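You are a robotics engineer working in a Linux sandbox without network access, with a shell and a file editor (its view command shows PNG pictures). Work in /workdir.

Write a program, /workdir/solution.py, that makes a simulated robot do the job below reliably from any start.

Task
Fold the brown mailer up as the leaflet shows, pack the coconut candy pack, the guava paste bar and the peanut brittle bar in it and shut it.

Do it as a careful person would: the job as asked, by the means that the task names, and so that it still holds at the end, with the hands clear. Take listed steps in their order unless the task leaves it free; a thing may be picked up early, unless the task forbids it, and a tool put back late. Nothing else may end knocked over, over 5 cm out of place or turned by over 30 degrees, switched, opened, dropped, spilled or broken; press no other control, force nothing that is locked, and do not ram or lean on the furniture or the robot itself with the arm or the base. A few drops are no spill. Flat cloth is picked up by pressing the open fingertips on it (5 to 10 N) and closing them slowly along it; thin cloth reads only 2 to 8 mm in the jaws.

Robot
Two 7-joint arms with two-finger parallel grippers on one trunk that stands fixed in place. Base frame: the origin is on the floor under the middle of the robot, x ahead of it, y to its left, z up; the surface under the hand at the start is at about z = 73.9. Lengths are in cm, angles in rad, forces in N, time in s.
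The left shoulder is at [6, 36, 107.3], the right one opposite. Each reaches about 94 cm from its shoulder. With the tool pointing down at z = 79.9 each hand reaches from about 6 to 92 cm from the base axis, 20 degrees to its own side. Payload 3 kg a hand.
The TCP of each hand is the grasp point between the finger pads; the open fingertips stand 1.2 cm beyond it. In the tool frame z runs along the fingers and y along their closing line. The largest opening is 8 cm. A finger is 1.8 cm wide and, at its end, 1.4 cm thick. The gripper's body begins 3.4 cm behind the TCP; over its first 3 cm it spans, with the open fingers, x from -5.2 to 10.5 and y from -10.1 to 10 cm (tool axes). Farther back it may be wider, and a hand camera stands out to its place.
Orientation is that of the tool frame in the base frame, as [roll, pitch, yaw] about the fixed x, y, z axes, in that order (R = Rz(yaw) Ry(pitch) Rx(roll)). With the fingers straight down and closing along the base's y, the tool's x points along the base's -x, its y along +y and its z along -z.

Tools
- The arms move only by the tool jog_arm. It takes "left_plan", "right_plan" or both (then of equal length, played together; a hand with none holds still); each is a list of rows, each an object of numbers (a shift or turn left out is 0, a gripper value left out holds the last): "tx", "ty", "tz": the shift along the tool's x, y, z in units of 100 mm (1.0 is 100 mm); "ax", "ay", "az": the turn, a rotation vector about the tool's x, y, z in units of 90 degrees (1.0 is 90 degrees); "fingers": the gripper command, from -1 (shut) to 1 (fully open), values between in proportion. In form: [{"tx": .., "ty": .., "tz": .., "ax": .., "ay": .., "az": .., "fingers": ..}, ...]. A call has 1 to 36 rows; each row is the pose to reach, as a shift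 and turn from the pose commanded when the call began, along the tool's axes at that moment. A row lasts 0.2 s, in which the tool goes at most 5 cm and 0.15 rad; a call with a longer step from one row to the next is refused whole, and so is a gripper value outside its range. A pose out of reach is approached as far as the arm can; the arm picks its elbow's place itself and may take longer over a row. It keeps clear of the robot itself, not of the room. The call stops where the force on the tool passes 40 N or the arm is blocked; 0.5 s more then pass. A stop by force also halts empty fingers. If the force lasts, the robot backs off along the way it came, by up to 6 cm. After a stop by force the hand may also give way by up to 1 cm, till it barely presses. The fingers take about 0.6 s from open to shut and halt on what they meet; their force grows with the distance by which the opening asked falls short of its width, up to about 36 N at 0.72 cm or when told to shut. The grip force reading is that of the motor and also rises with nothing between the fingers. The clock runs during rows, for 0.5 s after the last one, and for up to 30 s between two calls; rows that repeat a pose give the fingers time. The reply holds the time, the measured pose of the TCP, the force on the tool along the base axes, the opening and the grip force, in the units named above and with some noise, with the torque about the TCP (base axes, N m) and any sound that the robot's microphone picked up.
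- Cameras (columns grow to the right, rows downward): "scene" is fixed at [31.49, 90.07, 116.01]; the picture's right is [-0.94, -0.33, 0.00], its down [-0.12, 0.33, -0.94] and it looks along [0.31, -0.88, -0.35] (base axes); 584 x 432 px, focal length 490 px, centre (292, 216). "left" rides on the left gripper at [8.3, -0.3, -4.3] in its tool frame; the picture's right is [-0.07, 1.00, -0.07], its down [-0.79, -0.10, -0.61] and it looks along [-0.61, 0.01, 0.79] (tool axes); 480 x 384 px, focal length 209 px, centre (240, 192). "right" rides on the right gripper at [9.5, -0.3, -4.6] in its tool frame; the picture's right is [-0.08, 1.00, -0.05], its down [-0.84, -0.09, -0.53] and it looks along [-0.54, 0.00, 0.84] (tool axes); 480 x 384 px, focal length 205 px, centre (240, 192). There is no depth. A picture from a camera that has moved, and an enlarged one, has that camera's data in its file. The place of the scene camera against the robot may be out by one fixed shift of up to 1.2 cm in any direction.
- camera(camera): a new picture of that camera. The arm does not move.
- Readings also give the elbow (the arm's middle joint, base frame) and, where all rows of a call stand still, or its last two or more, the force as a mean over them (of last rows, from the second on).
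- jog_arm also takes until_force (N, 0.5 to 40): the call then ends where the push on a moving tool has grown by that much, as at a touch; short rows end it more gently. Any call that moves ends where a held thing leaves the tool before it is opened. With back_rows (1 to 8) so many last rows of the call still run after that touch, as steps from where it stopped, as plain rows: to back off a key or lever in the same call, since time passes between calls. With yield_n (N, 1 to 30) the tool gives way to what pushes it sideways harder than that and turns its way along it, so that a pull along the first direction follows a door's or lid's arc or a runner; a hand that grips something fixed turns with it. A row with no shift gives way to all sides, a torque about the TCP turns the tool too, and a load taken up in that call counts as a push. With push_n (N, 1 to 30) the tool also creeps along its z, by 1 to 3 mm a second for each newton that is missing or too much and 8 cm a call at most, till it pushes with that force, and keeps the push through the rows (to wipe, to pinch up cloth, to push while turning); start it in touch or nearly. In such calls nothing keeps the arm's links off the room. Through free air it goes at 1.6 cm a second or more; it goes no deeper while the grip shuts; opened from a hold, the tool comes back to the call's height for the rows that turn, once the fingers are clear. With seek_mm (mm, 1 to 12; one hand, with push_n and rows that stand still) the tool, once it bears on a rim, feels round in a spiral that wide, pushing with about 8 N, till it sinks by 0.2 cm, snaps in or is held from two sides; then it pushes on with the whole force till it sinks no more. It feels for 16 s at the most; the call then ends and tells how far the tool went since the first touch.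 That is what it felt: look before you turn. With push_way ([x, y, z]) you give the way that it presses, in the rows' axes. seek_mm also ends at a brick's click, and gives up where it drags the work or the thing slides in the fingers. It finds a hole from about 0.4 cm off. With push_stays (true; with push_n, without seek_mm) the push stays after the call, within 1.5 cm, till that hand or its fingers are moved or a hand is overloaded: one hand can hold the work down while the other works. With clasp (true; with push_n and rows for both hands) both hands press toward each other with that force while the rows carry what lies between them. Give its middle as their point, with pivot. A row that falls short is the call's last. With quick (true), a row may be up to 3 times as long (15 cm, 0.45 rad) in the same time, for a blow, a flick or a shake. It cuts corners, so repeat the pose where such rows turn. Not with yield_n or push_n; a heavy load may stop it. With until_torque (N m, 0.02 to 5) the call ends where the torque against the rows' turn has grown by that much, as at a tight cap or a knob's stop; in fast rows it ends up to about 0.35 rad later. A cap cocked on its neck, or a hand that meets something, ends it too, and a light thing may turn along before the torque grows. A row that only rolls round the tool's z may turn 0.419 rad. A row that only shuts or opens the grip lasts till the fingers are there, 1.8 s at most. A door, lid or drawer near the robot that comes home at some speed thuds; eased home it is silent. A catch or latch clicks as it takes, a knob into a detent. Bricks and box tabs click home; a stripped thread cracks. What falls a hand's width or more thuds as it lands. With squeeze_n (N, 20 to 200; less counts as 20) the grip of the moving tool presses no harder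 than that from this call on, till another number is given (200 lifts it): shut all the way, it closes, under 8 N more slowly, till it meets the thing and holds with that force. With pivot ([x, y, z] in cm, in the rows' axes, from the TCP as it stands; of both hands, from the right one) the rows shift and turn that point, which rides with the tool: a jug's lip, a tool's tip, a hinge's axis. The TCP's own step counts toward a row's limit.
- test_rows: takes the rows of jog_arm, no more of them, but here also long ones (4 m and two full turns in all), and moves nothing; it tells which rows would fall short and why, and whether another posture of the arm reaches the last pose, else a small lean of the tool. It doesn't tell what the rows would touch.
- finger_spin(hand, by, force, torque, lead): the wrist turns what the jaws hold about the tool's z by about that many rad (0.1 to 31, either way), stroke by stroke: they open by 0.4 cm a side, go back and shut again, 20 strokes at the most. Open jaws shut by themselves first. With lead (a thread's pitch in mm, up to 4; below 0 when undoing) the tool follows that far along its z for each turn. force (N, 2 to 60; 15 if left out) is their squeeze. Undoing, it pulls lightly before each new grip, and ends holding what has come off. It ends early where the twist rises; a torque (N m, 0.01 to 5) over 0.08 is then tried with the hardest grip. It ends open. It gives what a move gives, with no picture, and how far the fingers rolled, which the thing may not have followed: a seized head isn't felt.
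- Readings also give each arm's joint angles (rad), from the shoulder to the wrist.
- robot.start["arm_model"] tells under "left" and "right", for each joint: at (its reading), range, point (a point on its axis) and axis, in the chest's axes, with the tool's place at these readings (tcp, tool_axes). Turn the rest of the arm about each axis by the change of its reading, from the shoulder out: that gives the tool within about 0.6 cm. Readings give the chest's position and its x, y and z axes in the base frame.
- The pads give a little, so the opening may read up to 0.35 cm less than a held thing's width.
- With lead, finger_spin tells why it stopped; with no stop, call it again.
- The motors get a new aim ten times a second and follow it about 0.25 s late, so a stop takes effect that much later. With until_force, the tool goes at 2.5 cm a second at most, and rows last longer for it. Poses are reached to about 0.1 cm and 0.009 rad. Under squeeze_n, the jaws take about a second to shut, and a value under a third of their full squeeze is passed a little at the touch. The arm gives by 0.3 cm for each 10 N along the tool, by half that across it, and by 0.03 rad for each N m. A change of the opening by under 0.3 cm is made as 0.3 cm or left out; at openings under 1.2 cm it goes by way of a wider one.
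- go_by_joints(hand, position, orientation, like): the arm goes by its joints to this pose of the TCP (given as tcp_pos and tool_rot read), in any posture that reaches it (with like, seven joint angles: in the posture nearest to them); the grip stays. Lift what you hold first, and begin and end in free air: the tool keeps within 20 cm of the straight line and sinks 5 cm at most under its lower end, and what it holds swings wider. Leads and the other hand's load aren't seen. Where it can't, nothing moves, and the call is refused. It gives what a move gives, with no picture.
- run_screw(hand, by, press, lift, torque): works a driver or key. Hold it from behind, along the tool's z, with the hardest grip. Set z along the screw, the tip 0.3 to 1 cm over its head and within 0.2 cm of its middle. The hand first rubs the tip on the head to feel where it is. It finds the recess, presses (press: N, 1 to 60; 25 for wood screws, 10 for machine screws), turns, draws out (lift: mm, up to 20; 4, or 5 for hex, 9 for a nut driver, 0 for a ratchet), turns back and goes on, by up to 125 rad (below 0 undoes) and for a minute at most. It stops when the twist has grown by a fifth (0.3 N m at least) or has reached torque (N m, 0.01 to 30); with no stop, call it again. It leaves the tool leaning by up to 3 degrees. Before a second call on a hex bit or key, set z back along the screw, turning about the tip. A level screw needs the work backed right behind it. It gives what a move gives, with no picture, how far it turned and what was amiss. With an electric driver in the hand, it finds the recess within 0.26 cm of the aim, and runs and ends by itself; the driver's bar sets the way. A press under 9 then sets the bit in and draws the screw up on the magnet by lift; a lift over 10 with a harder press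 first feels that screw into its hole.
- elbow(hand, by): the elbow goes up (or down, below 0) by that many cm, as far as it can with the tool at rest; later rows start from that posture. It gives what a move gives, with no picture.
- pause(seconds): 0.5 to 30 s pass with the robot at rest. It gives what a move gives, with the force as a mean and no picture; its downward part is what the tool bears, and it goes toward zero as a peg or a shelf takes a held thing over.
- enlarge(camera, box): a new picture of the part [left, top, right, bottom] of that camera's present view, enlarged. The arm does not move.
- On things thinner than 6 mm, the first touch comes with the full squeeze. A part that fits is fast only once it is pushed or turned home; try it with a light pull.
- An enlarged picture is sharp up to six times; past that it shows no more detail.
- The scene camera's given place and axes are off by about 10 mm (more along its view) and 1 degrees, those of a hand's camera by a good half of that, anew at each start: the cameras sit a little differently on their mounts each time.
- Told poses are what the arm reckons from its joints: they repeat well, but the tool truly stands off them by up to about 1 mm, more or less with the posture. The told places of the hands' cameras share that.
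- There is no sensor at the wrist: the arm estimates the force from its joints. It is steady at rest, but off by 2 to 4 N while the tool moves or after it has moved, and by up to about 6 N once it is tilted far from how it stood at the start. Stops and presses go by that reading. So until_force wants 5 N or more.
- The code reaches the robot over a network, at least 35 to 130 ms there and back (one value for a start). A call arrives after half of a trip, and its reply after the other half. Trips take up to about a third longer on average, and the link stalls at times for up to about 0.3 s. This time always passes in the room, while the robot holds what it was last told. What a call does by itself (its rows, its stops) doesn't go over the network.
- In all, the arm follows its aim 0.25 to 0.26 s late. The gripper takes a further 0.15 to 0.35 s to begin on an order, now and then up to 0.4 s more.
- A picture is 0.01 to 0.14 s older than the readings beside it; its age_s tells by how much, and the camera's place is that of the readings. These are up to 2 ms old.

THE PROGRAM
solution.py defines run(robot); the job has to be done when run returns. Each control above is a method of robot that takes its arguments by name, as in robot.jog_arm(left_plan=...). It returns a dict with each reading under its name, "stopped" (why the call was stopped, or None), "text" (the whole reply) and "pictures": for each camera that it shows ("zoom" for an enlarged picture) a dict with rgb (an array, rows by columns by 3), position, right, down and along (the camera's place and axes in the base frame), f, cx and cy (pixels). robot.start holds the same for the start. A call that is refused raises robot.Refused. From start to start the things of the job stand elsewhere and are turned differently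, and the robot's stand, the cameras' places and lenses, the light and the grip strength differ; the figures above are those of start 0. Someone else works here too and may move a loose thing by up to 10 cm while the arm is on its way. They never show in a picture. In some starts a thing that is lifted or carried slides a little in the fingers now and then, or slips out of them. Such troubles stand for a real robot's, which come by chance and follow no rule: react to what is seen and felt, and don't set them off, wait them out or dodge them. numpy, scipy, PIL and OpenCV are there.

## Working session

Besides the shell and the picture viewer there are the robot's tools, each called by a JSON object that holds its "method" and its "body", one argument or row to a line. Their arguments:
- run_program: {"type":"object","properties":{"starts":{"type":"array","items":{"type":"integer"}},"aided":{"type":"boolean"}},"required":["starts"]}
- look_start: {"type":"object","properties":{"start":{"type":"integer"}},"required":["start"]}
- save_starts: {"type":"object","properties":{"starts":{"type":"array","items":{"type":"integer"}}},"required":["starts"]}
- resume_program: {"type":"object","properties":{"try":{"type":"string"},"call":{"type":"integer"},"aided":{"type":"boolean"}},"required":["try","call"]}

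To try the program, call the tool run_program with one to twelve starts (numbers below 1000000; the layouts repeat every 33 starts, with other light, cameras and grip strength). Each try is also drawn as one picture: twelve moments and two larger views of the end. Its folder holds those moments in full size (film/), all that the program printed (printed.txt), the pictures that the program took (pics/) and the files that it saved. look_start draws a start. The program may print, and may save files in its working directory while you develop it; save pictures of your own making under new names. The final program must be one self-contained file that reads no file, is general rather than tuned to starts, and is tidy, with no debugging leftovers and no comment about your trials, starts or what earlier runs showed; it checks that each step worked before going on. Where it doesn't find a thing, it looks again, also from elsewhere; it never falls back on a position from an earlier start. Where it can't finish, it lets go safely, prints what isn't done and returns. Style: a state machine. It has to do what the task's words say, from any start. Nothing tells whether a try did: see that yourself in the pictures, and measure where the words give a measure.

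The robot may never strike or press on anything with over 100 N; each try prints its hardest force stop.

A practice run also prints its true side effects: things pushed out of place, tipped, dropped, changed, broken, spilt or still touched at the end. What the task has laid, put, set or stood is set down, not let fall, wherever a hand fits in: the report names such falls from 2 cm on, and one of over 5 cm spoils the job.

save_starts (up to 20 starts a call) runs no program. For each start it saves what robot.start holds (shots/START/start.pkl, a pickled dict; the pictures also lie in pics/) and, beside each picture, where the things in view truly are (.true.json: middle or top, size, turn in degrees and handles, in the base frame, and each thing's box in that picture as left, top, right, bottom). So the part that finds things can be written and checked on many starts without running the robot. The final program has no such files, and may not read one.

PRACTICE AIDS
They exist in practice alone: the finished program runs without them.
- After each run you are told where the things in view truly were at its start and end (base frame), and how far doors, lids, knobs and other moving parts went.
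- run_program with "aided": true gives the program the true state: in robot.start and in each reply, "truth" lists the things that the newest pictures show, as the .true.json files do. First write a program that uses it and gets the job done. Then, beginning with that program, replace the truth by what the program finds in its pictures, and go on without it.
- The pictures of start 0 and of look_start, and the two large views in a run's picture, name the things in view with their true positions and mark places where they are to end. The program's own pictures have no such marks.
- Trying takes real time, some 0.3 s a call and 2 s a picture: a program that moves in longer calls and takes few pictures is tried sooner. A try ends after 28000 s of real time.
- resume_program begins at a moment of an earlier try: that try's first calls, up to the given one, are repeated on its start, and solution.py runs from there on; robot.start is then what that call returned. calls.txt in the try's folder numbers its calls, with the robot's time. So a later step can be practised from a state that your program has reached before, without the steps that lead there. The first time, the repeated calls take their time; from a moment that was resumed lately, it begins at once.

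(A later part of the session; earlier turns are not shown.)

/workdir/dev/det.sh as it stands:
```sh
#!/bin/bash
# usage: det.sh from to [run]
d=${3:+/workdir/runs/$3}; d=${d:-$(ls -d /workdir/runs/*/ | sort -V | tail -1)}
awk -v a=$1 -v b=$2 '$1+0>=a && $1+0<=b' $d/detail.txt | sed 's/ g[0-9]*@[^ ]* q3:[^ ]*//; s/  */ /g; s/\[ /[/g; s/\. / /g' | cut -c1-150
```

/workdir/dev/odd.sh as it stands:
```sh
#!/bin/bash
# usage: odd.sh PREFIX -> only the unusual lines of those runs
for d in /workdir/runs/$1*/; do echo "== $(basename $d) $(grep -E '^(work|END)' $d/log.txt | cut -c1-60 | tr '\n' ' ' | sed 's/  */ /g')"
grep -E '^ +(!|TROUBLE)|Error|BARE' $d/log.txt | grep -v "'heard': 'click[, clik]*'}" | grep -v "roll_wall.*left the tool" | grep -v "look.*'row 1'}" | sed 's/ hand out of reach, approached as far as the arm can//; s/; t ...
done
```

{"method": "run_program", "body": {
  "starts": [80,87,69,83,97,78,66,68],
  "aided": true
}}

```text
start 80: the program ran to its end; ended at 814 s after 381 calls; force stops 0; side effects: none; picture: runs/119_start80/film.png
truly, at the start (base frame, cm): brown mailer middle [57.0, -20.9, 73.4], turned -26.0 degrees; coconut candy pack middle [46.6, -54.4, 74.1]; brown mailer inside top [57.2, -20.5, 73.5], turned -26.0 degrees; guava paste bar middle [30.6, 34.8, 74.1], turned -108.0 degrees; peanut brittle bar middle [58.1, -44.5, 74.1], turned -99.0 degrees; brown mailer left front ear middle [42.2, -24.1, 73.4], turned to -0.0 degrees (shut 90.0, open 0.0); brown mailer left lid wing middle [54.7, 0.8, 73.4], turned to 0.0 degrees (shut 90.0, open 0.0); brown mailer front wall middle [53.0, -29.4, 73.4], turned to 0.0 degrees (shut 90.0, open 0.0); brown mailer left back ear middle [50.2, -7.4, 73.4], turned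 to 0.0 degrees (shut 90.0, open 0.0); brown mailer left inner wall middle [37.5, -11.5, 73.4], turned to 0.0 degrees (shut 90.0, open 0.0); brown mailer left wall top middle [41.1, -13.3, 73.4], turned to 0.0 degrees (shut 90.0, open 0.0); brown mailer left outer wall middle [44.8, -15.0, 73.4], turned to -0.0 degrees (shut 90.0, open 0.0); brown mailer right front ear middle [63.9, -34.5, 73.4], turned to -0.0 degrees (shut 90.0, open 0.0); brown mailer lid middle [65.1, -4.1, 73.4], turned to -0.0 degrees (shut 90.0, open 0.0); brown mailer back wall middle [61.1, -12.4, 73.4], turned to -0.0 degrees (shut 90.0, open 0.0); brown mailer tuck flap middle [68.9, 3.9, 73.4], turned to -0.0 degrees (shut 90.0, open 0.0)
truly, at the end (base frame, cm): brown mailer left wall top middle [39.4, 7.1, 80.9], turned to 88.7 degrees (shut 90.0, open 0.0); brown mailer left lid wing middle [39.7, 6.0, 77.9], turned to 96.0 degrees (shut 90.0, open 0.0); brown mailer left outer wall middle [39.3, 7.4, 77.2], turned to 89.6 degrees (shut 90.0, open 0.0); brown mailer left inner wall middle [39.4, 6.7, 77.2], turned to 90.8 degrees (shut 90.0, open 0.0); brown mailer lid middle [41.0, -2.3, 80.7], turned to 91.1 degrees (shut 90.0, open 0.0); brown mailer tuck flap middle [35.7, -3.2, 77.1], turned to 88.6 degrees (shut 90.0, open 0.0); brown mailer front wall middle [35.4, -3.3, 77.1], turned to 89.3 degrees (shut 90.0, open 0.0); brown mailer back wall middle [46.5, -1.3, 77.2], turned to 91.0 degrees (shut 90.0, open 0.0); brown mailer right wall top middle [42.7, -11.6, 80.9], turned to 89.9 degrees (shut 90.0, open 0.0); brown mailer right lid wing middle [42.7, -10.5, 77.9], turned to 95.8 degrees (shut 90.0, open 0.0); brown mailer right inner wall middle [42.6, -11.3, 77.2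], turned to 89.6 degrees (shut 90.0, open 0.0); brown mailer right outer wall middle [42.7, -12.0, 77.2], turned to 89.6 degrees (shut 90.0, open 0.0)
truly, parts that move: brown mailer left front ear turns from 90 (shut) to 0 (open) degrees: -0 at the start, -0 to 149 on the way, 89.5 at the end; brown mailer left lid wing turns from 90 (shut) to 0 (open) degrees: 0 at the start, 0 to 163.6 on the way, 96 at the end; brown mailer front wall turns from 90 (shut) to 0 (open) degrees: 0 at the start, -41.8 to 90.7 on the way, 89.3 at the end; brown mailer left back ear turns from 90 (shut) to 0 (open) degrees: 0 at the start, -70 to 153.2 on the way, 89.5 at the end; brown mailer left inner wall turns from 90 (shut) to 0 (open) degrees: 0 at the start, 0 to 99.9 on the way, 90.8 at the end; brown mailer left wall top turns from 90 (shut) to 0 (open) degrees: 0 at the start, 0 to 99.5 on the way, 88.7 at the end; brown mailer left outer wall turns from 90 (shut) to 0 (open) degrees: -0 at the start, -1.7 to 90.3 on the way, 89.6 at the end; brown mailer right front ear turns from 90 (shut) to 0 (open) degrees: -0 at the start, -0 to 149.2 on the way, 89.5 at the end
The mailer is packed and shut.

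start 87: the program ran to its end; ended at 895 s after 438 calls; force stops 0; side effects: none; picture: runs/119_start87/film.png
truly, at the start (base frame, cm): brown mailer middle [57.3, 12.1, 74.5], turned -74.0 degrees; coconut candy pack middle [44.9, 46.4, 75.2]; brown mailer inside top [57.7, 12.2, 74.6], turned -74.0 degrees; guava paste bar middle [81.5, -10.7, 75.1], turned 164.0 degrees; peanut brittle bar middle [65.1, -21.1, 75.1], turned -106.0 degrees; brown mailer left inner wall middle [51.4, 33.0, 74.5], turned to 0.0 degrees (shut 90.0, open 0.0); brown mailer left wall top middle [52.5, 29.2, 74.5], turned to 0.0 degrees (shut 90.0, open 0.0); brown mailer left front ear middle [45.1, 21.2, 74.5], turned to -0.0 degrees (shut 90.0, open 0.0); brown mailer left outer wall middle [53.6, 25.2, 74.5], turned to -0.0 degrees (shut 90.0, open 0.0); brown mailer right inner wall middle [63.2, -8.8, 74.5], turned to 0.0 degrees (shut 90.0, open 0.0); brown mailer right wall top middle [62.1, -4.9, 74.5], turned to 0.0 degrees (shut 90.0, open 0.0); brown mailer left back ear middle [62.9, 26.2, 74.5], turned to 0.0 degrees (shut 90.0, open 0.0); brown mailer right outer wall middle [61.0, -1.0, 74.5], turned to -0.0 degrees (shut 90.0, open 0.0); brown mailer front wall middle [48.3, 9.6, 74.5], turned to -0.0 degrees (shut 90.0, open 0.0); brown mailer right front ear middle [51.6, -2.0, 74.5], turned to -0.0 degrees (shut 90.0, open 0.0); brown mailer right back ear middle [69.5, 3.1, 74.5], turned to 0.0 degrees (shut 90.0, open 0.0)
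truly, at the end (base frame, cm): brown mailer left wall top middle [43.8, 7.4, 82.0], turned to 87.5 degrees (shut 90.0, open 0.0); brown mailer left lid wing middle [44.2, 6.4, 79.0], turned to 94.7 degrees (shut 90.0, open 0.0); brown mailer left outer wall middle [43.7, 7.7, 78.3], turned to 89.6 degrees (shut 90.0, open 0.0); brown mailer left inner wall middle [43.8, 7.0, 78.3], turned to 91.9 degrees (shut 90.0, open 0.0); brown mailer lid middle [46.1, -1.8, 81.8], turned to 91.4 degrees (shut 90.0, open 0.0); brown mailer front wall middle [40.5, -3.2, 78.2], turned to 89.3 degrees (shut 90.0, open 0.0); brown mailer back wall middle [51.5, -0.5, 78.3], turned to 91.0 degrees (shut 90.0, open 0.0); brown mailer right wall top middle [48.4, -11.1, 82.0], turned to 90.4 degrees (shut 90.0, open 0.0); brown mailer right lid wing middle [48.3, -9.9, 79.0], turned to 96.1 degrees (shut 90.0, open 0.0); brown mailer right inner wall middle [48.3, -10.7, 78.3], turned to 89.0 degrees (shut 90.0, open 0.0); brown mailer right outer wall middle [48.4, -11.4, 78.3], turned to 89.6 degrees (shut 90.0, open 0.0)
truly, parts that move: brown mailer left inner wall turns from 90 (shut) to 0 (open) degrees: 0 at the start, 0 to 102.2 on the way, 91.9 at the end; brown mailer left wall top turns from 90 (shut) to 0 (open) degrees: 0 at the start, -0.2 to 89.2 on the way, 87.5 at the end; brown mailer left front ear turns from 90 (shut) to 0 (open) degrees: -0 at the start, -0 to 147.6 on the way, 89.5 at the end; brown mailer left outer wall turns from 90 (shut) to 0 (open) degrees: -0 at the start, -0.3 to 90.4 on the way, 89.6 at the end; brown mailer right inner wall turns from 90 (shut) to 0 (open) degrees: 0 at the start, 0 to 99.8 on the way, 89 at the end; brown mailer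 right wall top turns from 90 (shut) to 0 (open) degrees: 0 at the start, 0 to 99.6 on the way, 90.4 at the end; brown mailer left back ear turns from 90 (shut) to 0 (open) degrees: 0 at the start, -69.9 to 152.3 on the way, 89.5 at the end; brown mailer right outer wall turns from 90 (shut) to 0 (open) degrees: -0 at the start, -1.8 to 90.3 on the way, 89.6 at the end
lift_front: the right hand has missed the front wall
The mailer is packed and shut.

start 69: the program ran to its end; ended at 842 s after 417 calls; force stops 0; side effects: none; picture: runs/119_start69/film.png
truly, at the start (base frame, cm): brown mailer middle [46.7, -10.1, 74.8], turned -113.0 degrees; coconut candy pack middle [61.1, -42.6, 75.6]; brown mailer inside top [47.1, -10.3, 75.0], turned -113.0 degrees; guava paste bar middle [38.3, -40.3, 75.5], turned 84.0 degrees; peanut brittle bar middle [46.9, 19.0, 75.4], turned -98.0 degrees; brown mailer left back ear middle [59.9, -2.6, 74.8], turned to 0.0 degrees (shut 90.0, open 0.0); brown mailer left lid wing middle [68.3, -6.7, 74.8], turned to 0.0 degrees (shut 90.0, open 0.0); brown mailer left wall top middle [53.5, 6.2, 74.8], turned to 0.0 degrees (shut 90.0, open 0.0); brown mailer left outer wall middle [52.0, 2.4, 74.8], turned to -0.0 degrees (shut 90.0, open 0.0); brown mailer left inner wall middle [55.1, 9.9, 74.8], turned to 0.0 degrees (shut 90.0, open 0.0); brown mailer right lid wing middle [59.5, -27.9, 74.8], turned to 0.0 degrees (shut 90.0, open 0.0); brown mailer right back ear middle [50.7, -24.8, 74.8], turned to 0.0 degrees (shut 90.0, open 0.0); brown mailer back wall middle [55.4, -13.8, 74.8], turned to -0.0 degrees (shut 90.0, open 0.0); brown mailer right inner wall middle [38.4, -30.2, 74.8],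 turned to 0.0 degrees (shut 90.0, open 0.0); brown mailer right wall top middle [39.9, -26.5, 74.8], turned to 0.0 degrees (shut 90.0, open 0.0); brown mailer lid middle [64.0, -17.3, 74.8], turned to -0.0 degrees (shut 90.0, open 0.0)
truly, at the end (base frame, cm): brown mailer right wall top middle [46.0, -19.3, 82.3], turned to 88.9 degrees (shut 90.0, open 0.0); brown mailer left wall top middle [43.4, -0.5, 82.3], turned to 89.3 degrees (shut 90.0, open 0.0); brown mailer right inner wall middle [46.0, -19.0, 78.6], turned to 90.6 degrees (shut 90.0, open 0.0); brown mailer left lid wing middle [43.7, -1.6, 79.4], turned to 96.6 degrees (shut 90.0, open 0.0); brown mailer left outer wall middle [43.3, -0.1, 78.6], turned to 89.6 degrees (shut 90.0, open 0.0); brown mailer left inner wall middle [43.4, -0.9, 78.6], turned to 90.1 degrees (shut 90.0, open 0.0); brown mailer lid middle [44.7, -9.9, 82.2], turned to 90.6 degrees (shut 90.0, open 0.0); brown mailer tuck flap middle [39.3, -10.7, 78.6], turned to 89.0 degrees (shut 90.0, open 0.0); brown mailer front wall middle [39.1, -10.7, 78.5], turned to 89.3 degrees (shut 90.0, open 0.0); brown mailer back wall middle [50.2, -9.1, 78.6], turned to 91.0 degrees (shut 90.0, open 0.0)
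truly, parts that move: brown mailer left back ear turns from 90 (shut) to 0 (open) degrees: 0 at the start, -69.8 to 156.7 on the way, 89.5 at the end; brown mailer left lid wing turns from 90 (shut) to 0 (open) degrees: 0 at the start, 0 to 164.8 on the way, 96.6 at the end; brown mailer left wall top turns from 90 (shut) to 0 (open) degrees: 0 at the start, 0 to 99.7 on the way, 89.3 at the end; brown mailer left outer wall turns from 90 (shut) to 0 (open) degrees: -0 at the start, -1.4 to 90.3 on the way, 89.6 at the end; brown mailer left inner wall turns from 90 (shut) to 0 (open) degrees: 0 at the start, 0 to 95.9 on the way, 90.1 at the end; brown mailer right lid wing turns from 90 (shut) to 0 (open) degrees: 0 at the start, 0 to 166.5 on the way, 95.7 at the end; brown mailer right back ear turns from 90 (shut) to 0 (open) degrees: 0 at the start, -69.8 to 153.4 on the way, 89.5 at the end; brown mailer back wall turns from 90 (shut) to 0 (open) degrees: -0 at the start, -0.1 to 159.9 on the way, 91 at the end
pack_sweet: stopped in row 5 (left hand): the held thing left the tool; the commanded pose is now the measured one
The mailer is packed and shut.

start 83: the program ran to its end; ended at 804 s after 383 calls; force stops 1, the hardest at 73 N; side effects: none; picture: runs/119_start83/film.png
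truly, at the start (base frame, cm): brown mailer middle [48.7, 5.5, 74.4], turned -120.0 degrees; coconut candy pack middle [52.6, 39.7, 75.1]; brown mailer inside top [49.1, 5.3, 74.5], turned -120.0 degrees; guava paste bar middle [43.0, -27.0, 75.1], turned 180.0 degrees; peanut brittle bar middle [65.1, -22.8, 75.0], turned -80.0 degrees; brown mailer left inner wall middle [59.6, 24.2, 74.4], turned to 0.0 degrees (shut 90.0, open 0.0); brown mailer right lid wing middle [59.0, -13.8, 74.4], turned to 0.0 degrees (shut 90.0, open 0.0); brown mailer left wall top middle [57.6, 20.8, 74.4], turned to 0.0 degrees (shut 90.0, open 0.0); brown mailer left outer wall middle [55.6, 17.2, 74.4], turned to -0.0 degrees (shut 90.0, open 0.0); brown mailer right back ear middle [50.7, -9.6, 74.4], turned to 0.0 degrees (shut 90.0, open 0.0); brown mailer left back ear middle [62.8, 11.2, 74.4], turned to 0.0 degrees (shut 90.0, open 0.0); brown mailer left front ear middle [46.8, 20.5, 74.4], turned to -0.0 degrees (shut 90.0, open 0.0); brown mailer lid middle [64.9, -3.9, 74.4], turned to -0.0 degrees (shut 90.0, open 0.0); brown mailer tuck flap middle [72.5, -8.4, 74.4], turned to -0.0 degrees (shut 90.0, open 0.0); brown mailer back wall middle [56.9, 0.7, 74.4], turned to -0.0 degrees (shut 90.0, open 0.0); brown mailer left lid wing middle [70.6, 6.1, 74.4], turned to 0.0 degrees (shut 90.0, open 0.0)
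truly, at the end (base frame, cm): brown mailer right wall top middle [46.1, -11.0, 81.9], turned to 88.7 degrees (shut 90.0, open 0.0); brown mailer left wall top middle [45.1, 8.0, 81.9], turned to 89.8 degrees (shut 90.0, open 0.0); brown mailer left lid wing middle [45.3, 6.9, 79.0], turned to 95.7 degrees (shut 90.0, open 0.0); brown mailer right inner wall middle [46.1, -10.7, 78.2], turned to 90.7 degrees (shut 90.0, open 0.0); brown mailer left outer wall middle [45.1, 8.3, 78.2], turned to 89.6 degrees (shut 90.0, open 0.0); brown mailer left inner wall middle [45.1, 7.6, 78.2], turned to 89.7 degrees (shut 90.0, open 0.0); brown mailer lid middle [45.6, -1.5, 81.8], turned to 90.2 degrees (shut 90.0, open 0.0); brown mailer tuck flap middle [40.2, -1.8, 78.3], turned to 89.5 degrees (shut 90.0, open 0.0); brown mailer front wall middle [39.9, -1.8, 78.1], turned to 89.3 degrees (shut 90.0, open 0.0); brown mailer back wall middle [51.2, -1.2, 78.2], turned to 91.0 degrees (shut 90.0, open 0.0)
truly, parts that move: brown mailer left inner wall turns from 90 (shut) to 0 (open) degrees: 0 at the start, 0 to 99.7 on the way, 89.7 at the end; brown mailer right lid wing turns from 90 (shut) to 0 (open) degrees: 0 at the start, 0 to 162.6 on the way, 95.6 at the end; brown mailer left wall top turns from 90 (shut) to 0 (open) degrees: 0 at the start, 0 to 99.5 on the way, 89.8 at the end; brown mailer left outer wall turns from 90 (shut) to 0 (open) degrees: -0 at the start, -1.7 to 90.3 on the way, 89.6 at the end; brown mailer right back ear turns from 90 (shut) to 0 (open) degrees: 0 at the start, -73.4 to 153 on the way, 89.5 at the end; brown mailer left back ear turns from 90 (shut) to 0 (open) degrees: 0 at the start, -73.4 to 154.1 on the way, 89.5 at the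 end; brown mailer left front ear turns from 90 (shut) to 0 (open) degrees: -0 at the start, -0 to 149.7 on the way, 89.5 at the end; brown mailer lid turns from 90 (shut) to 0 (open) degrees: -0 at the start, -85.5 to 90.2 on the way, 90.2 at the end
The mailer is packed and shut.

start 97: the program ran to its end; ended at 813 s after 370 calls; force stops 0; side effects: none; picture: runs/119_start97/film.png
truly, at the start (base frame, cm): brown mailer middle [56.9, -9.8, 74.8], turned -53.0 degrees; coconut candy pack middle [54.2, 44.7, 75.5]; brown mailer inside top [57.2, -9.6, 74.9], turned -53.0 degrees; guava paste bar middle [48.8, -38.0, 75.5], turned 67.0 degrees; peanut brittle bar middle [73.3, -40.0, 75.5], turned 126.0 degrees; brown mailer right front ear middle [56.7, -25.0, 74.8], turned to -0.0 degrees (shut 90.0, open 0.0); brown mailer front wall middle [49.4, -15.4, 74.8], turned to 0.0 degrees (shut 90.0, open 0.0); brown mailer right outer wall middle [65.0, -20.7, 74.8], turned to -0.0 degrees (shut 90.0, open 0.0); brown mailer right wall top middle [67.5, -24.0, 74.8], turned to 0.0 degrees (shut 90.0, open 0.0); brown mailer right inner wall middle [69.9, -27.2, 74.8], turned to 0.0 degrees (shut 90.0, open 0.0); brown mailer left front ear middle [42.2, -5.8, 74.8], turned to -0.0 degrees (shut 90.0, open 0.0); brown mailer left inner wall middle [43.8, 7.5, 74.8], turned to 0.0 degrees (shut 90.0, open 0.0); brown mailer left back ear middle [57.1, 5.3, 74.8], turned to 0.0 degrees (shut 90.0, open 0.0); brown mailer left wall top middle [46.3, 4.3, 74.8], turned to 0.0 degrees (shut 90.0, open 0.0); brown mailer left lid wing middle [64.8, 10.5, 74.8], turned to 0.0 degrees (shut 90.0, open 0.0); brown mailer left outer wall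 middle [48.7, 1.1, 74.8], turned to -0.0 degrees (shut 90.0, open 0.0)
truly, at the end (base frame, cm): brown mailer left wall top middle [45.8, 8.1, 82.3], turned to 88.4 degrees (shut 90.0, open 0.0); brown mailer left lid wing middle [46.0, 7.0, 79.3], turned to 95.0 degrees (shut 90.0, open 0.0); brown mailer left outer wall middle [45.8, 8.4, 78.5], turned to 89.6 degrees (shut 90.0, open 0.0); brown mailer left inner wall middle [45.8, 7.7, 78.6], turned to 91.0 degrees (shut 90.0, open 0.0); brown mailer lid middle [45.9, -1.4, 82.1], turned to 90.5 degrees (shut 90.0, open 0.0); brown mailer tuck flap middle [40.4, -1.4, 78.6], turned to 89.2 degrees (shut 90.0, open 0.0); brown mailer front wall middle [40.1, -1.4, 78.5], turned to 89.3 degrees (shut 90.0, open 0.0); brown mailer back wall middle [51.4, -1.4, 78.5], turned to 91.0 degrees (shut 90.0, open 0.0); brown mailer right wall top middle [45.9, -10.9, 82.3], turned to 88.2 degrees (shut 90.0, open 0.0); brown mailer right lid wing middle [46.0, -9.8, 79.3], turned to 95.6 degrees (shut 90.0, open 0.0); brown mailer right inner wall middle [45.9, -10.6, 78.6], turned to 91.2 degrees (shut 90.0, open 0.0); brown mailer right outer wall middle [45.9, -11.3, 78.5], turned to 89.6 degrees (shut 90.0, open 0.0)
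truly, parts that move: brown mailer right front ear turns from 90 (shut) to 0 (open) degrees: -0 at the start, -0 to 149.5 on the way, 89.5 at the end; brown mailer front wall turns from 90 (shut) to 0 (open) degrees: 0 at the start, -42.1 to 90.4 on the way, 89.3 at the end; brown mailer right outer wall turns from 90 (shut) to 0 (open) degrees: -0 at the start, -0.2 to 90.4 on the way, 89.6 at the end; brown mailer right wall top turns from 90 (shut) to 0 (open) degrees: 0 at the start, -0.2 to 89.7 on the way, 88.2 at the end; brown mailer right inner wall turns from 90 (shut) to 0 (open) degrees: 0 at the start, 0 to 107.1 on the way, 91.2 at the end; brown mailer left front ear turns from 90 (shut) to 0 (open) degrees: -0 at the start, -0 to 150 on the way, 89.5 at the end; brown mailer left inner wall turns from 90 (shut) to 0 (open) degrees: 0 at the start, 0 to 106.4 on the way, 91 at the end; brown mailer left back ear turns from 90 (shut) to 0 (open) degrees: 0 at the start, -69.6 to 153.2 on the way, 89.5 at the end
The mailer is packed and shut.

start 78: the program ran to its end; ended at 797 s after 384 calls; force stops 0; side effects: none; picture: runs/119_start78/film.png
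truly, at the start (base frame, cm): brown mailer middle [54.2, -11.2, 73.8], turned -11.0 degrees; coconut candy pack middle [54.9, -31.4, 74.4]; brown mailer inside top [54.3, -10.8, 73.9], turned -11.0 degrees; guava paste bar middle [73.9, -26.6, 74.5], turned -112.0 degrees; peanut brittle bar middle [52.5, 40.6, 74.4], turned -134.0 degrees; brown mailer front wall middle [52.5, -20.4, 73.8], turned to 0.0 degrees (shut 90.0, open 0.0); brown mailer tuck flap middle [59.4, 15.9, 73.8], turned to -0.0 degrees (shut 90.0, open 0.0); brown mailer left lid wing middle [46.4, 9.3, 73.8], turned to 0.0 degrees (shut 90.0, open 0.0); brown mailer right front ear middle [64.3, -22.5, 73.8], turned to -0.0 degrees (shut 90.0, open 0.0); brown mailer lid middle [57.7, 7.2, 73.8], turned to -0.0 degrees (shut 90.0, open 0.0); brown mailer left front ear middle [40.7, -18.0, 73.8], turned to -0.0 degrees (shut 90.0, open 0.0); brown mailer left back ear middle [44.2, 0.2, 73.8], turned to 0.0 degrees (shut 90.0, open 0.0); brown mailer back wall middle [56.0, -1.9, 73.8], turned to -0.0 degrees (shut 90.0, open 0.0); brown mailer right outer wall middle [67.6, -13.7, 73.8], turned to -0.0 degrees (shut 90.0, open 0.0); brown mailer right lid wing middle [69.0, 4.9, 73.8], turned to 0.0 degrees (shut 90.0, open 0.0); brown mailer left outer wall middle [40.9, -8.6, 73.8], turned to -0.0 degrees (shut 90.0, open 0.0)
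truly, at the end (base frame, cm): brown mailer right wall top middle [46.0, -10.9, 81.3], turned to 88.3 degrees (shut 90.0, open 0.0); brown mailer left wall top middle [45.7, 8.1, 81.3], turned to 89.7 degrees (shut 90.0, open 0.0); brown mailer left lid wing middle [45.8, 7.0, 78.4], turned to 96.8 degrees (shut 90.0, open 0.0); brown mailer right inner wall middle [46.0, -10.5, 77.6], turned to 91.2 degrees (shut 90.0, open 0.0); brown mailer left outer wall middle [45.7, 8.5, 77.5], turned to 89.6 degrees (shut 90.0, open 0.0); brown mailer lid middle [45.9, -1.4, 81.2], turned to 89.7 degrees (shut 90.0, open 0.0); brown mailer left inner wall middle [45.7, 7.8, 77.6], turned to 89.7 degrees (shut 90.0, open 0.0); brown mailer tuck flap middle [40.5, -1.5, 77.7], turned to 90.0 degrees (shut 90.0, open 0.0); brown mailer front wall middle [40.2, -1.5, 77.5], turned to 89.3 degrees (shut 90.0, open 0.0); brown mailer back wall middle [51.4, -1.3, 77.5], turned to 91.0 degrees (shut 90.0, open 0.0)
truly, parts that move: brown mailer front wall turns from 90 (shut) to 0 (open) degrees: 0 at the start, -42.2 to 90.5 on the way, 89.3 at the end; brown mailer tuck flap turns from 90 (shut) to 0 (open) degrees: -0 at the start, -0 to 114.2 on the way, 90 at the end; brown mailer left lid wing turns from 90 (shut) to 0 (open) degrees: 0 at the start, 0 to 165 on the way, 96.8 at the end; brown mailer right front ear turns from 90 (shut) to 0 (open) degrees: -0 at the start, -0 to 149.7 on the way, 89.5 at the end; brown mailer lid turns from 90 (shut) to 0 (open) degrees: -0 at the start, -85.8 to 89.7 on the way, 89.7 at the end; brown mailer left front ear turns from 90 (shut) to 0 (open) degrees: -0 at the start, -0 to 149.9 on the way, 89.5 at the end; brown mailer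 left back ear turns from 90 (shut) to 0 (open) degrees: 0 at the start, -68.6 to 153.9 on the way, 89.5 at the end; brown mailer back wall turns from 90 (shut) to 0 (open) degrees: -0 at the start, -0 to 159.5 on the way, 91 at the end
The mailer is packed and shut.

start 66: the program ran to its end; ended at 861 s after 426 calls; force stops 0; side effects: none; picture: runs/119_start66/film.png
truly, at the start (base frame, cm): brown mailer middle [54.9, -8.9, 74.0], turned -126.0 degrees; coconut candy pack middle [55.5, -48.6, 74.7]; brown mailer inside top [55.2, -9.1, 74.2], turned -126.0 degrees; guava paste bar middle [36.4, -34.7, 74.7], turned 133.0 degrees; peanut brittle bar middle [47.3, 25.6, 74.6], turned -139.0 degrees; brown mailer left front ear middle [54.4, 6.3, 74.0], turned to -0.0 degrees (shut 90.0, open 0.0); brown mailer left wall top middle [65.2, 5.5, 74.0], turned to 0.0 degrees (shut 90.0, open 0.0); brown mailer left inner wall middle [67.6, 8.8, 74.0], turned to 0.0 degrees (shut 90.0, open 0.0); brown mailer left outer wall middle [62.8, 2.2, 74.0], turned to -0.0 degrees (shut 90.0, open 0.0); brown mailer front wall middle [47.3, -3.4, 74.0], turned to 0.0 degrees (shut 90.0, open 0.0); brown mailer left back ear middle [69.4, -4.5, 74.0], turned to 0.0 degrees (shut 90.0, open 0.0); brown mailer right inner wall middle [42.2, -26.5, 74.0], turned to 0.0 degrees (shut 90.0, open 0.0); brown mailer right wall top middle [44.6, -23.2, 74.0], turned to 0.0 degrees (shut 90.0, open 0.0); brown mailer right back ear middle [55.4, -24.0, 74.0], turned to 0.0 degrees (shut 90.0, open 0.0); brown mailer right outer wall middle [47.0, -19.9, 74.0], turned to -0.0 degrees (shut 90.0, open 0.0); brown mailer right lid wing middle [63.3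, -29.0, 74.0], turned to 0.0 degrees (shut 90.0, open 0.0)
truly, at the end (base frame, cm): brown mailer middle [46.8, -1.6, 74.0], turned -90.0 degrees; brown mailer right wall top middle [46.8, -11.1, 81.5], turned to 89.9 degrees (shut 90.0, open 0.0); brown mailer left wall top middle [46.7, 7.9, 81.5], turned to 89.5 degrees (shut 90.0, open 0.0); brown mailer right outer wall middle [46.8, -11.5, 77.8], turned to 89.6 degrees (shut 90.0, open 0.0); brown mailer right inner wall middle [46.8, -10.7, 77.8], turned to 89.5 degrees (shut 90.0, open 0.0); brown mailer left lid wing middle [46.9, 6.8, 78.6], turned to 96.6 degrees (shut 90.0, open 0.0); brown mailer left outer wall middle [46.7, 8.2, 77.8], turned to 89.6 degrees (shut 90.0, open 0.0); brown mailer left inner wall middle [46.7, 7.5, 77.8], turned to 89.9 degrees (shut 90.0, open 0.0); brown mailer lid middle [46.8, -1.6, 81.3], turned to 90.9 degrees (shut 90.0, open 0.0); brown mailer tuck flap middle [41.4, -1.6, 77.8], turned to 88.8 degrees (shut 90.0, open 0.0); brown mailer front wall middle [41.1, -1.6, 77.8], turned to 89.3 degrees (shut 90.0, open 0.0); brown mailer back wall middle [52.3, -1.6, 77.8], turned to 91.0 degrees (shut 90.0, open 0.0)
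truly, parts that move: brown mailer left front ear turns from 90 (shut) to 0 (open) degrees: -0 at the start, -0 to 149.8 on the way, 89.5 at the end; brown mailer left wall top turns from 90 (shut) to 0 (open) degrees: 0 at the start, 0 to 99.5 on the way, 89.5 at the end; brown mailer left inner wall turns from 90 (shut) to 0 (open) degrees: 0 at the start, 0 to 99.9 on the way, 89.9 at the end; brown mailer left outer wall turns from 90 (shut) to 0 (open) degrees: -0 at the start, -1.6 to 90.3 on the way, 89.6 at the end; brown mailer front wall turns from 90 (shut) to 0 (open) degrees: 0 at the start, -43.9 to 90.5 on the way, 89.3 at the end; brown mailer left back ear turns from 90 (shut) to 0 (open) degrees: 0 at the start, -71.5 to 153 on the way, 89.5 at the end; brown mailer right inner wall turns from 90 (shut) to 0 (open) degrees: 0 at the start, 0 to 100 on the way, 89.5 at the end; brown mailer right wall top turns from 90 (shut) to 0 (open) degrees: 0 at the start, -0.2 to 90.1 on the way, 89.9 at the end
lift_front: the left hand has missed the front wall
The mailer is packed and shut.

start 68: the program ran to its end; ended at 925 s after 434 calls; force stops 0; side effects: none; picture: runs/119_start68/film.png
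truly, at the start (base frame, cm): brown mailer middle [53.7, 5.8, 74.1], turned -59.0 degrees; coconut candy pack middle [78.4, -11.3, 74.8]; brown mailer inside top [54.1, 6.0, 74.2], turned -59.0 degrees; guava paste bar middle [39.3, 49.9, 74.8], turned 11.0 degrees; peanut brittle bar middle [62.1, -26.4, 74.8], turned -173.0 degrees; brown mailer left lid wing middle [63.7, 25.3, 74.1], turned to 0.0 degrees (shut 90.0, open 0.0); brown mailer left back ear middle [55.4, 20.9, 74.1], turned to 0.0 degrees (shut 90.0, open 0.0); brown mailer left wall top middle [44.6, 21.0, 74.1], turned to 0.0 degrees (shut 90.0, open 0.0); brown mailer left inner wall middle [42.5, 24.4, 74.1], turned to 0.0 degrees (shut 90.0, open 0.0); brown mailer left outer wall middle [46.7, 17.5, 74.1], turned to -0.0 degrees (shut 90.0, open 0.0); brown mailer right inner wall middle [65.0, -12.7, 74.1], turned to 0.0 degrees (shut 90.0, open 0.0); brown mailer lid middle [69.7, 15.5, 74.1], turned to -0.0 degrees (shut 90.0, open 0.0); brown mailer back wall middle [61.8, 10.7, 74.1], turned to -0.0 degrees (shut 90.0, open 0.0); brown mailer right wall top middle [62.9, -9.3, 74.1], turned to 0.0 degrees (shut 90.0, open 0.0); leaflet middle [65.0, 55.9, 87.2], turned -60.0 degrees; brown mailer tuck flap middle [77.3, 20.1, 74.1], turned to -0.0 degrees (shut 90.0, open 0.0)
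truly, at the end (base frame, cm): brown mailer middle [42.8, -4.0, 74.1], turned -90.0 degrees; brown mailer right wall top middle [42.8, -13.5, 81.6], turned to 87.5 degrees (shut 90.0, open 0.0); brown mailer left wall top middle [42.8, 5.5, 81.6], turned to 86.7 degrees (shut 90.0, open 0.0); brown mailer right lid wing middle [42.6, -12.5, 79.4], turned to 93.2 degrees (shut 90.0, open 0.0); brown mailer left lid wing middle [42.7, 4.4, 79.4], turned to 96.0 degrees (shut 90.0, open 0.0); brown mailer right outer wall middle [42.8, -13.8, 77.8], turned to 89.6 degrees (shut 90.0, open 0.0); brown mailer lid middle [42.9, -4.0, 82.2], turned to 83.0 degrees (shut 90.0, open 0.0); brown mailer left outer wall middle [42.8, 5.9, 77.8], turned to 89.6 degrees (shut 90.0, open 0.0); brown mailer tuck flap middle [37.4, -4.0, 79.4], turned to 95.9 degrees (shut 90.0, open 0.0); brown mailer front wall middle [37.1, -4.0, 77.8], turned to 89.3 degrees (shut 90.0, open 0.0); brown mailer back wall middle [48.4, -4.0, 77.8], turned to 90.4 degrees (shut 90.0, open 0.0)
truly, parts that move: brown mailer left lid wing turns from 90 (shut) to 0 (open) degrees: 0 at the start, 0 to 163.3 on the way, 96 at the end; brown mailer left back ear turns from 90 (shut) to 0 (open) degrees: 0 at the start, -72.7 to 155.4 on the way, 89.5 at the end; brown mailer left wall top turns from 90 (shut) to 0 (open) degrees: 0 at the start, -0.2 to 94.9 on the way, 86.7 at the end; brown mailer left inner wall turns from 90 (shut) to 0 (open) degrees: 0 at the start, 0 to 109.6 on the way, 92.7 at the end; brown mailer left outer wall turns from 90 (shut) to 0 (open) degrees: -0 at the start, -0.4 to 90.4 on the way, 89.6 at the end; brown mailer right inner wall turns from 90 (shut) to 0 (open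) degrees: 0 at the start, 0 to 110 on the way, 92 at the end; brown mailer lid turns from 90 (shut) to 0 (open) degrees: -0 at the start, -85.9 to 89 on the way, 83 at the end; brown mailer back wall turns from 90 (shut) to 0 (open) degrees: -0 at the start, -0 to 160.7 on the way, 90.4 at the end
pack_sweet: the coconut candy pack is not in the tray
The mailer is packed and shut.
```

```bash
cd /workdir; bash dev/odd.sh 119; tail -32 runs/119_start68/log.txt | cut -c1-200
```

```text
== 119_start66 work [ 46 -2 -90] [ 42.48 -1.5 -90. ] left END #426 t860 real1544 
   TROUBLE 87 lift_front>pinch the left hand has missed the front wall FW=46
== 119_start68 work [ 43 -4 -90] [ 44.02 -0.5 -90. ] right END #434 t925 real1866 
   TROUBLE 270 pack_sweet the coconut candy pack is not in the tray 
== 119_start69 work [ 45 -10 -82] [ 45.78 -13.22 -78. ] left END #417 t842 real1626 
   ! 308 lay_in {'stopped': 'stopped in row 5 (left hand): the held thing left the tool'}
   TROUBLE 308 pack_sweet>lay_in>go>move stopped in row 5 (left hand): the held thing left the tool 
== 119_start78 work [ 45 -2 -90] [ 44.28 -1.5 -90. ] left END #384 t797 real1534 
   ! 36 pick {'stopped': 'stopped in row 3 (right hand): the held thing left the tool'}
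BARE 249 0.012
== 119_start80 work [ 41 -2 -78] [ 36.82 -2.77 -86. ] left END #381 t814 real1632 TF=89 
   ! 326 fold_wing {'right': 'row 15 (row 15: the arm would meet the other arm; short by 0.4 cm and 0.07 rad)'}
== 119_start83 work [ 47 -2 -90] [ 48.37 -1.5 -90. ] left END #383 t804 real1635 
   ! 113 crease_back {'stopped': 'stopped in row 5 (left hand): the force on the tool passed its limit at 73 N'}
   ! 252 pick {'stopped': 'stopped in row 4 (left hand): the held thing left the tool'}
== 119_start87 work [ 46 -2 -78] [ 48.45 -0.5 -90. ] right END #438 t895 real1620 BW=91 TF=88 
   TROUBLE 89 lift_front>pinch the right hand has missed the front wall FW=44
BARE 328 0.962
== 119_start97 work [ 46 -2 -90] [ 47.2 -1.5 -90. ] left END #370 t812 real1633 BW=91 
   ! 237 pick {'stopped': 'stopped in row 4 (left hand): the held thing left the tool'}
recover #270 t599  [-0.05 -0.08 0.0 0.4] 
pack_sweet #274 t607  [-0.06 -0.06 0.0 0.3] 
   fit#277r 142 0.84 [-0.05 -0.10 0.0 0.6] -> [-0.06 -0.04 0.0 0.3] lid=-47 |  
   fit#303l 83 0.93 [-0.01 -0.09 0.0 -0.5] -> [0.03 -0.02 0.0 -0.7] |  
   fit#309r 131 0.76 [-2.31 0.40 0.0 -3.8] -> [-0.07 0.00 0.0 0.2] lid=-51 | lid=-51 
pack_sweet #309 t666  [-0.07 0.00 0.0 0.2] 
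   fit#312l 144 0.94 [-0.10 -0.04 0.0 0.7] -> [0.05 0.04 0.0 0.2] lid=-53 |  
   fit#322r 169 0.79 [0.06 0.03 0.0 0.1] -> [-0.02 -0.03 0.0 0.2] |  
   fit#328l 146 0.95 [-0.07 0.01 0.0 -0.2] -> [0.05 0.05 0.0 -0.0] lid=-53 |  
pack_sweet #328 t700  [0.05 0.05 0.0 -0.0] 
   fit#331r 134 0.81 [0.07 0.04 0.0 -0.1] -> [-0.08 -0.05 0.0 0.1] lid=-52 |  
   fit#341l 156 0.88 [-0.10 -0.04 0.0 0.2] -> [0.05 0.01 0.0 -0.1] |  
   fit#347r 130 0.80 [0.07 0.01 0.0 -0.1] -> [-0.09 -0.04 0.0 0.0] lid=-52 |  
take_front #347 t734  [-0.09 -0.04 0.0 0.0] 
   fit#349l 145 0.94 [-0.10 -0.05 0.0 0.1] -> [0.04 0.01 0.0 -0.1] lid=-53 |  
resume #352 t743  [0.07 0.05 0.0 -0.5] 
fold_wing #353 t747 LIW=92 LWT=87 [0.00 -0.03 0.0 -0.1] 
   fit#355r 115 0.67 [0.03 -0.07 0.0 -0.5] -> [-0.05 0.01 0.0 0.3] lid=-47 r wing=-0 |  
   fit#373r 126 0.70 [-0.10 -0.05 0.0 0.7] -> [-0.02 0.00 0.0 0.3] lid=-48 r wing=96 | RLW=96 
fold_wing #373 t793  [-0.02 0.00 0.0 0.3] 
   fit#380l 113 0.74 [0.04 -0.03 0.0 0.0] -> [0.09 0.02 0.0 -0.3] lid=-48 l wing=4 | RIW=92 RWT=88 
   fit#398l 108 0.72 [0.09 -0.03 0.0 -0.3] -> [0.04 -0.00 0.0 -0.2] lid=-47 l wing=94 | LLW=96 
lower_lid #398 t852  [0.04 -0.00 0.0 -0.2] 
   fit#402r 142 0.80 [0.03 0.06 0.0 -0.1] -> [-0.00 -0.00 0.0 0.2] lid=-49 |  
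   fit#410l 120 0.81 [0.01 0.00 0.0 0.1] -> [0.03 0.03 0.0 -0.2] lid=-48 | lid=-49 
   fit#416l 124 0.80 [0.01 -0.04 0.0 0.2] -> [0.01 0.05 0.0 -0.1] lid=24 | BW=91 lid=22 
tuck_in #416 t891  [0.01 0.05 0.0 -0.1] 
   fit#433l 165 0.91 [-0.04 0.08 0.0 -0.2] -> [0.03 0.13 0.0 0.0] lid=89 tuck=89 | lid=83 RLW=93 TF=96 
get_clear #433 t923  [0.03 0.13 0.0 0.0] 
PRINT The mailer is packed and shut.
work [ 43  -4 -90] [ 44.02  -0.5  -90.  ] right
END #434 t925 real1866  
```

```bash
cd /workdir && bash dev/det.sh 255 347 119_start68 | cut -c1-210 | grep -E "coc=|gua=|pea=|TROU|!"; bash dev/det.sh 424 434 119_start68 | cut -c1-210
```

```text
261 pick lF[1 0 0] R[23.5 32.6 4 ]F[0 1 -2]w3.72 coc=[77.3,-28.4,77.3]t [-0.04 -0.01 0.0 0.3]
263 lay_in lF[1 0 0] R[27.1 32.6 4 ]F[-1 1 -2]w3.72 coc=[77.3,-31.9,77.3]t [0.01 0.00 0.0 0.2]
264 lay_in lF[0 1 1] R[2.2 0 11 ]F[-1 2 0]w3.68 coc=[43.3,-6.1,82.9]t lid=-48 [-9.95 3.44 0.0 -10.3]
265 lay_in lF[1 1 1] R[2.2 0 3.5]F[-1 0 3]w3.68 coc=[43.5,-5.6,77.0]t RLW=-5 [-11.05 4.26 0.8 -13.4 t8]
266 let_go lF[1 1 1] R[2.2 0 3.5]F[0 0 2]w6.2 coc=[43.2,-10.7,74.9]t [-11.05 4.28 0.7 -13.3 t8]
302 pick lF[0 0 -1] R[23.4 0.3 4 ]F[0 1 -3]w2.32 coc=[43.1,-10.9,77.7]t [-0.01 -0.09 0.0 -0.5]
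304 lay_in lF[1 0 0] R[2.3 -0 10.9]F[0 1 -3]w2.32 coc=[47.5,9.7,84.2]t [-2.36 0.49 0.0 -4.3]
305 lay_in lF[1 0 0] R[2.3 0 3.6]F[-1 2 2]w2.32 coc=[47.5,9.9,77.4]t lid=-77 [-2.36 0.49 0.2 -4.3 t3]
306 let_go lF[1 0 0] R[2.3 0.1 3.7]F[-1 0 2]w5.04 coc=[47.4,9.3,75.6]t lid=-72 [-2.34 0.39 0.2 -4.3 t3]
307 lay_in lF[0 0 0] R[6 -1.9 16.9]F[-1 2 0]w5.04 coc=[47.3,9.3,75.3]t lid=-51 [-2.32 0.35 0.0 -3.3]
321 pick L[-33 -20.5 4.1]F[1 0 -1]w4.96 rF[0 1 -1] gua=[39.3,49.9,78.4]t0 [0.06 0.03 0.0 0.1]
323 lay_in L[-2.4 -0 11.3]F[1 -1 0]w4.96 rF[-1 1 -1] gua=[48.8,13.0,85.5]t4 [-0.03 -0.03 0.0 0.3]
324 lay_in L[-2.4 0 3.7]F[1 1 3]w4.96 rF[-1 1 0] gua=[48.9,12.9,77.9]t4 lid=-77 [-0.02 -0.04 0.0 0.2]
325 let_go L[-2.3 0 3.7]F[1 1 4]w5.88 rF[-1 1 0] gua=[49.0,13.1,76.8]t10 [-0.02 -0.04 0.0 0.2]
340 pick lF[1 0 1] R[42.9 28.5 4 ]F[0 1 -2]w4.72 pea=[65.6,-37.0,78.3]t0 [-0.10 -0.04 0.0 0.2]
342 lay_in lF[0 1 1] R[2.2 0.1 10.9]F[0 1 -3]w4.72 pea=[48.5,11.6,85.3]t0 [0.08 0.02 0.0 -0.4]
343 lay_in lF[1 0 1] R[2.3 0.1 4.4]F[-1 2 4]w4.72 gua=[49.1,13.2,76.7]t3 lid=-68 pea=[48.5,11.6,78.8]t1 [0.07 0.00 0.0 -0.2]
344 let_go lF[1 0 1] R[2.2 0.1 4.5]F[-1 0 4]w5.52 gua=[49.1,13.2,76.7]t7 lid=-65 pea=[48.6,11.7,78.6]t7 [0.07 0.00 0.0 -0.2]
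424 tuck_in L[-1 -2.8 9.8]F[1 2 3]w5.84 rF[1 2 11] lid=61 TF=107 [0.00 0.19 0.0 -0.7]
425 tuck_in lF[1 2 2] R[15.6 -3.1 14.7]F[0 1 1]w1.52 RLW=96 [-0.00 0.22 0.0 -0.4]
426 tuck_in L[-0.9 -3.6 9.4]F[1 1 3]w6.56 rF[-2 1 1] lid=67 TF=106 [-0.03 0.05 0.0 -0.3]
427 tuck_in L[-1 -4 8.6]F[0 -1 2]w6.56 rF[-2 1 1] lid=77 TF=101 [-0.03 0.05 0.0 -0.3]
428 tuck_in L[-0.9 -4.2 7.9]F[1 0 4]w6.56 rF[-1 1 1] lid=83 TF=96 [-0.03 0.05 0.0 -0.3]
429 tuck_in L[-0.9 -4.2 7.4]F[0 -2 10]w6.56 rF[-2 2 1] lid=88 RLW=98 TF=92 [-0.03 0.05 0.0 -0.3]
430 tuck_in lF[2 2 2] rF[-1 2 0] gua=[42.9,-2.9,76.7]t7 lid=89 RLW=95 TF=91 [-0.03 0.05 0.0 -0.3]
431 tuck_in L[-1 -4.2 17 ]F[0 0 0]w6.56 rF[0 2 0] lid=83 RLW=93 TF=96 [-0.02 0.06 0.0 -0.1]
432 look L[-18 -2.9 21 ]F[1 -1 0]w7.96 rF[-1 1 1] [-0.04 0.08 0.0 -0.2]
434 rise L[-17.9 -3 30.8]F[1 0 0]w7.96 R[15.6 -2.9 31.5]F[-1 1 1]w1.52 [0.03 0.13 0.0 0.0]
```

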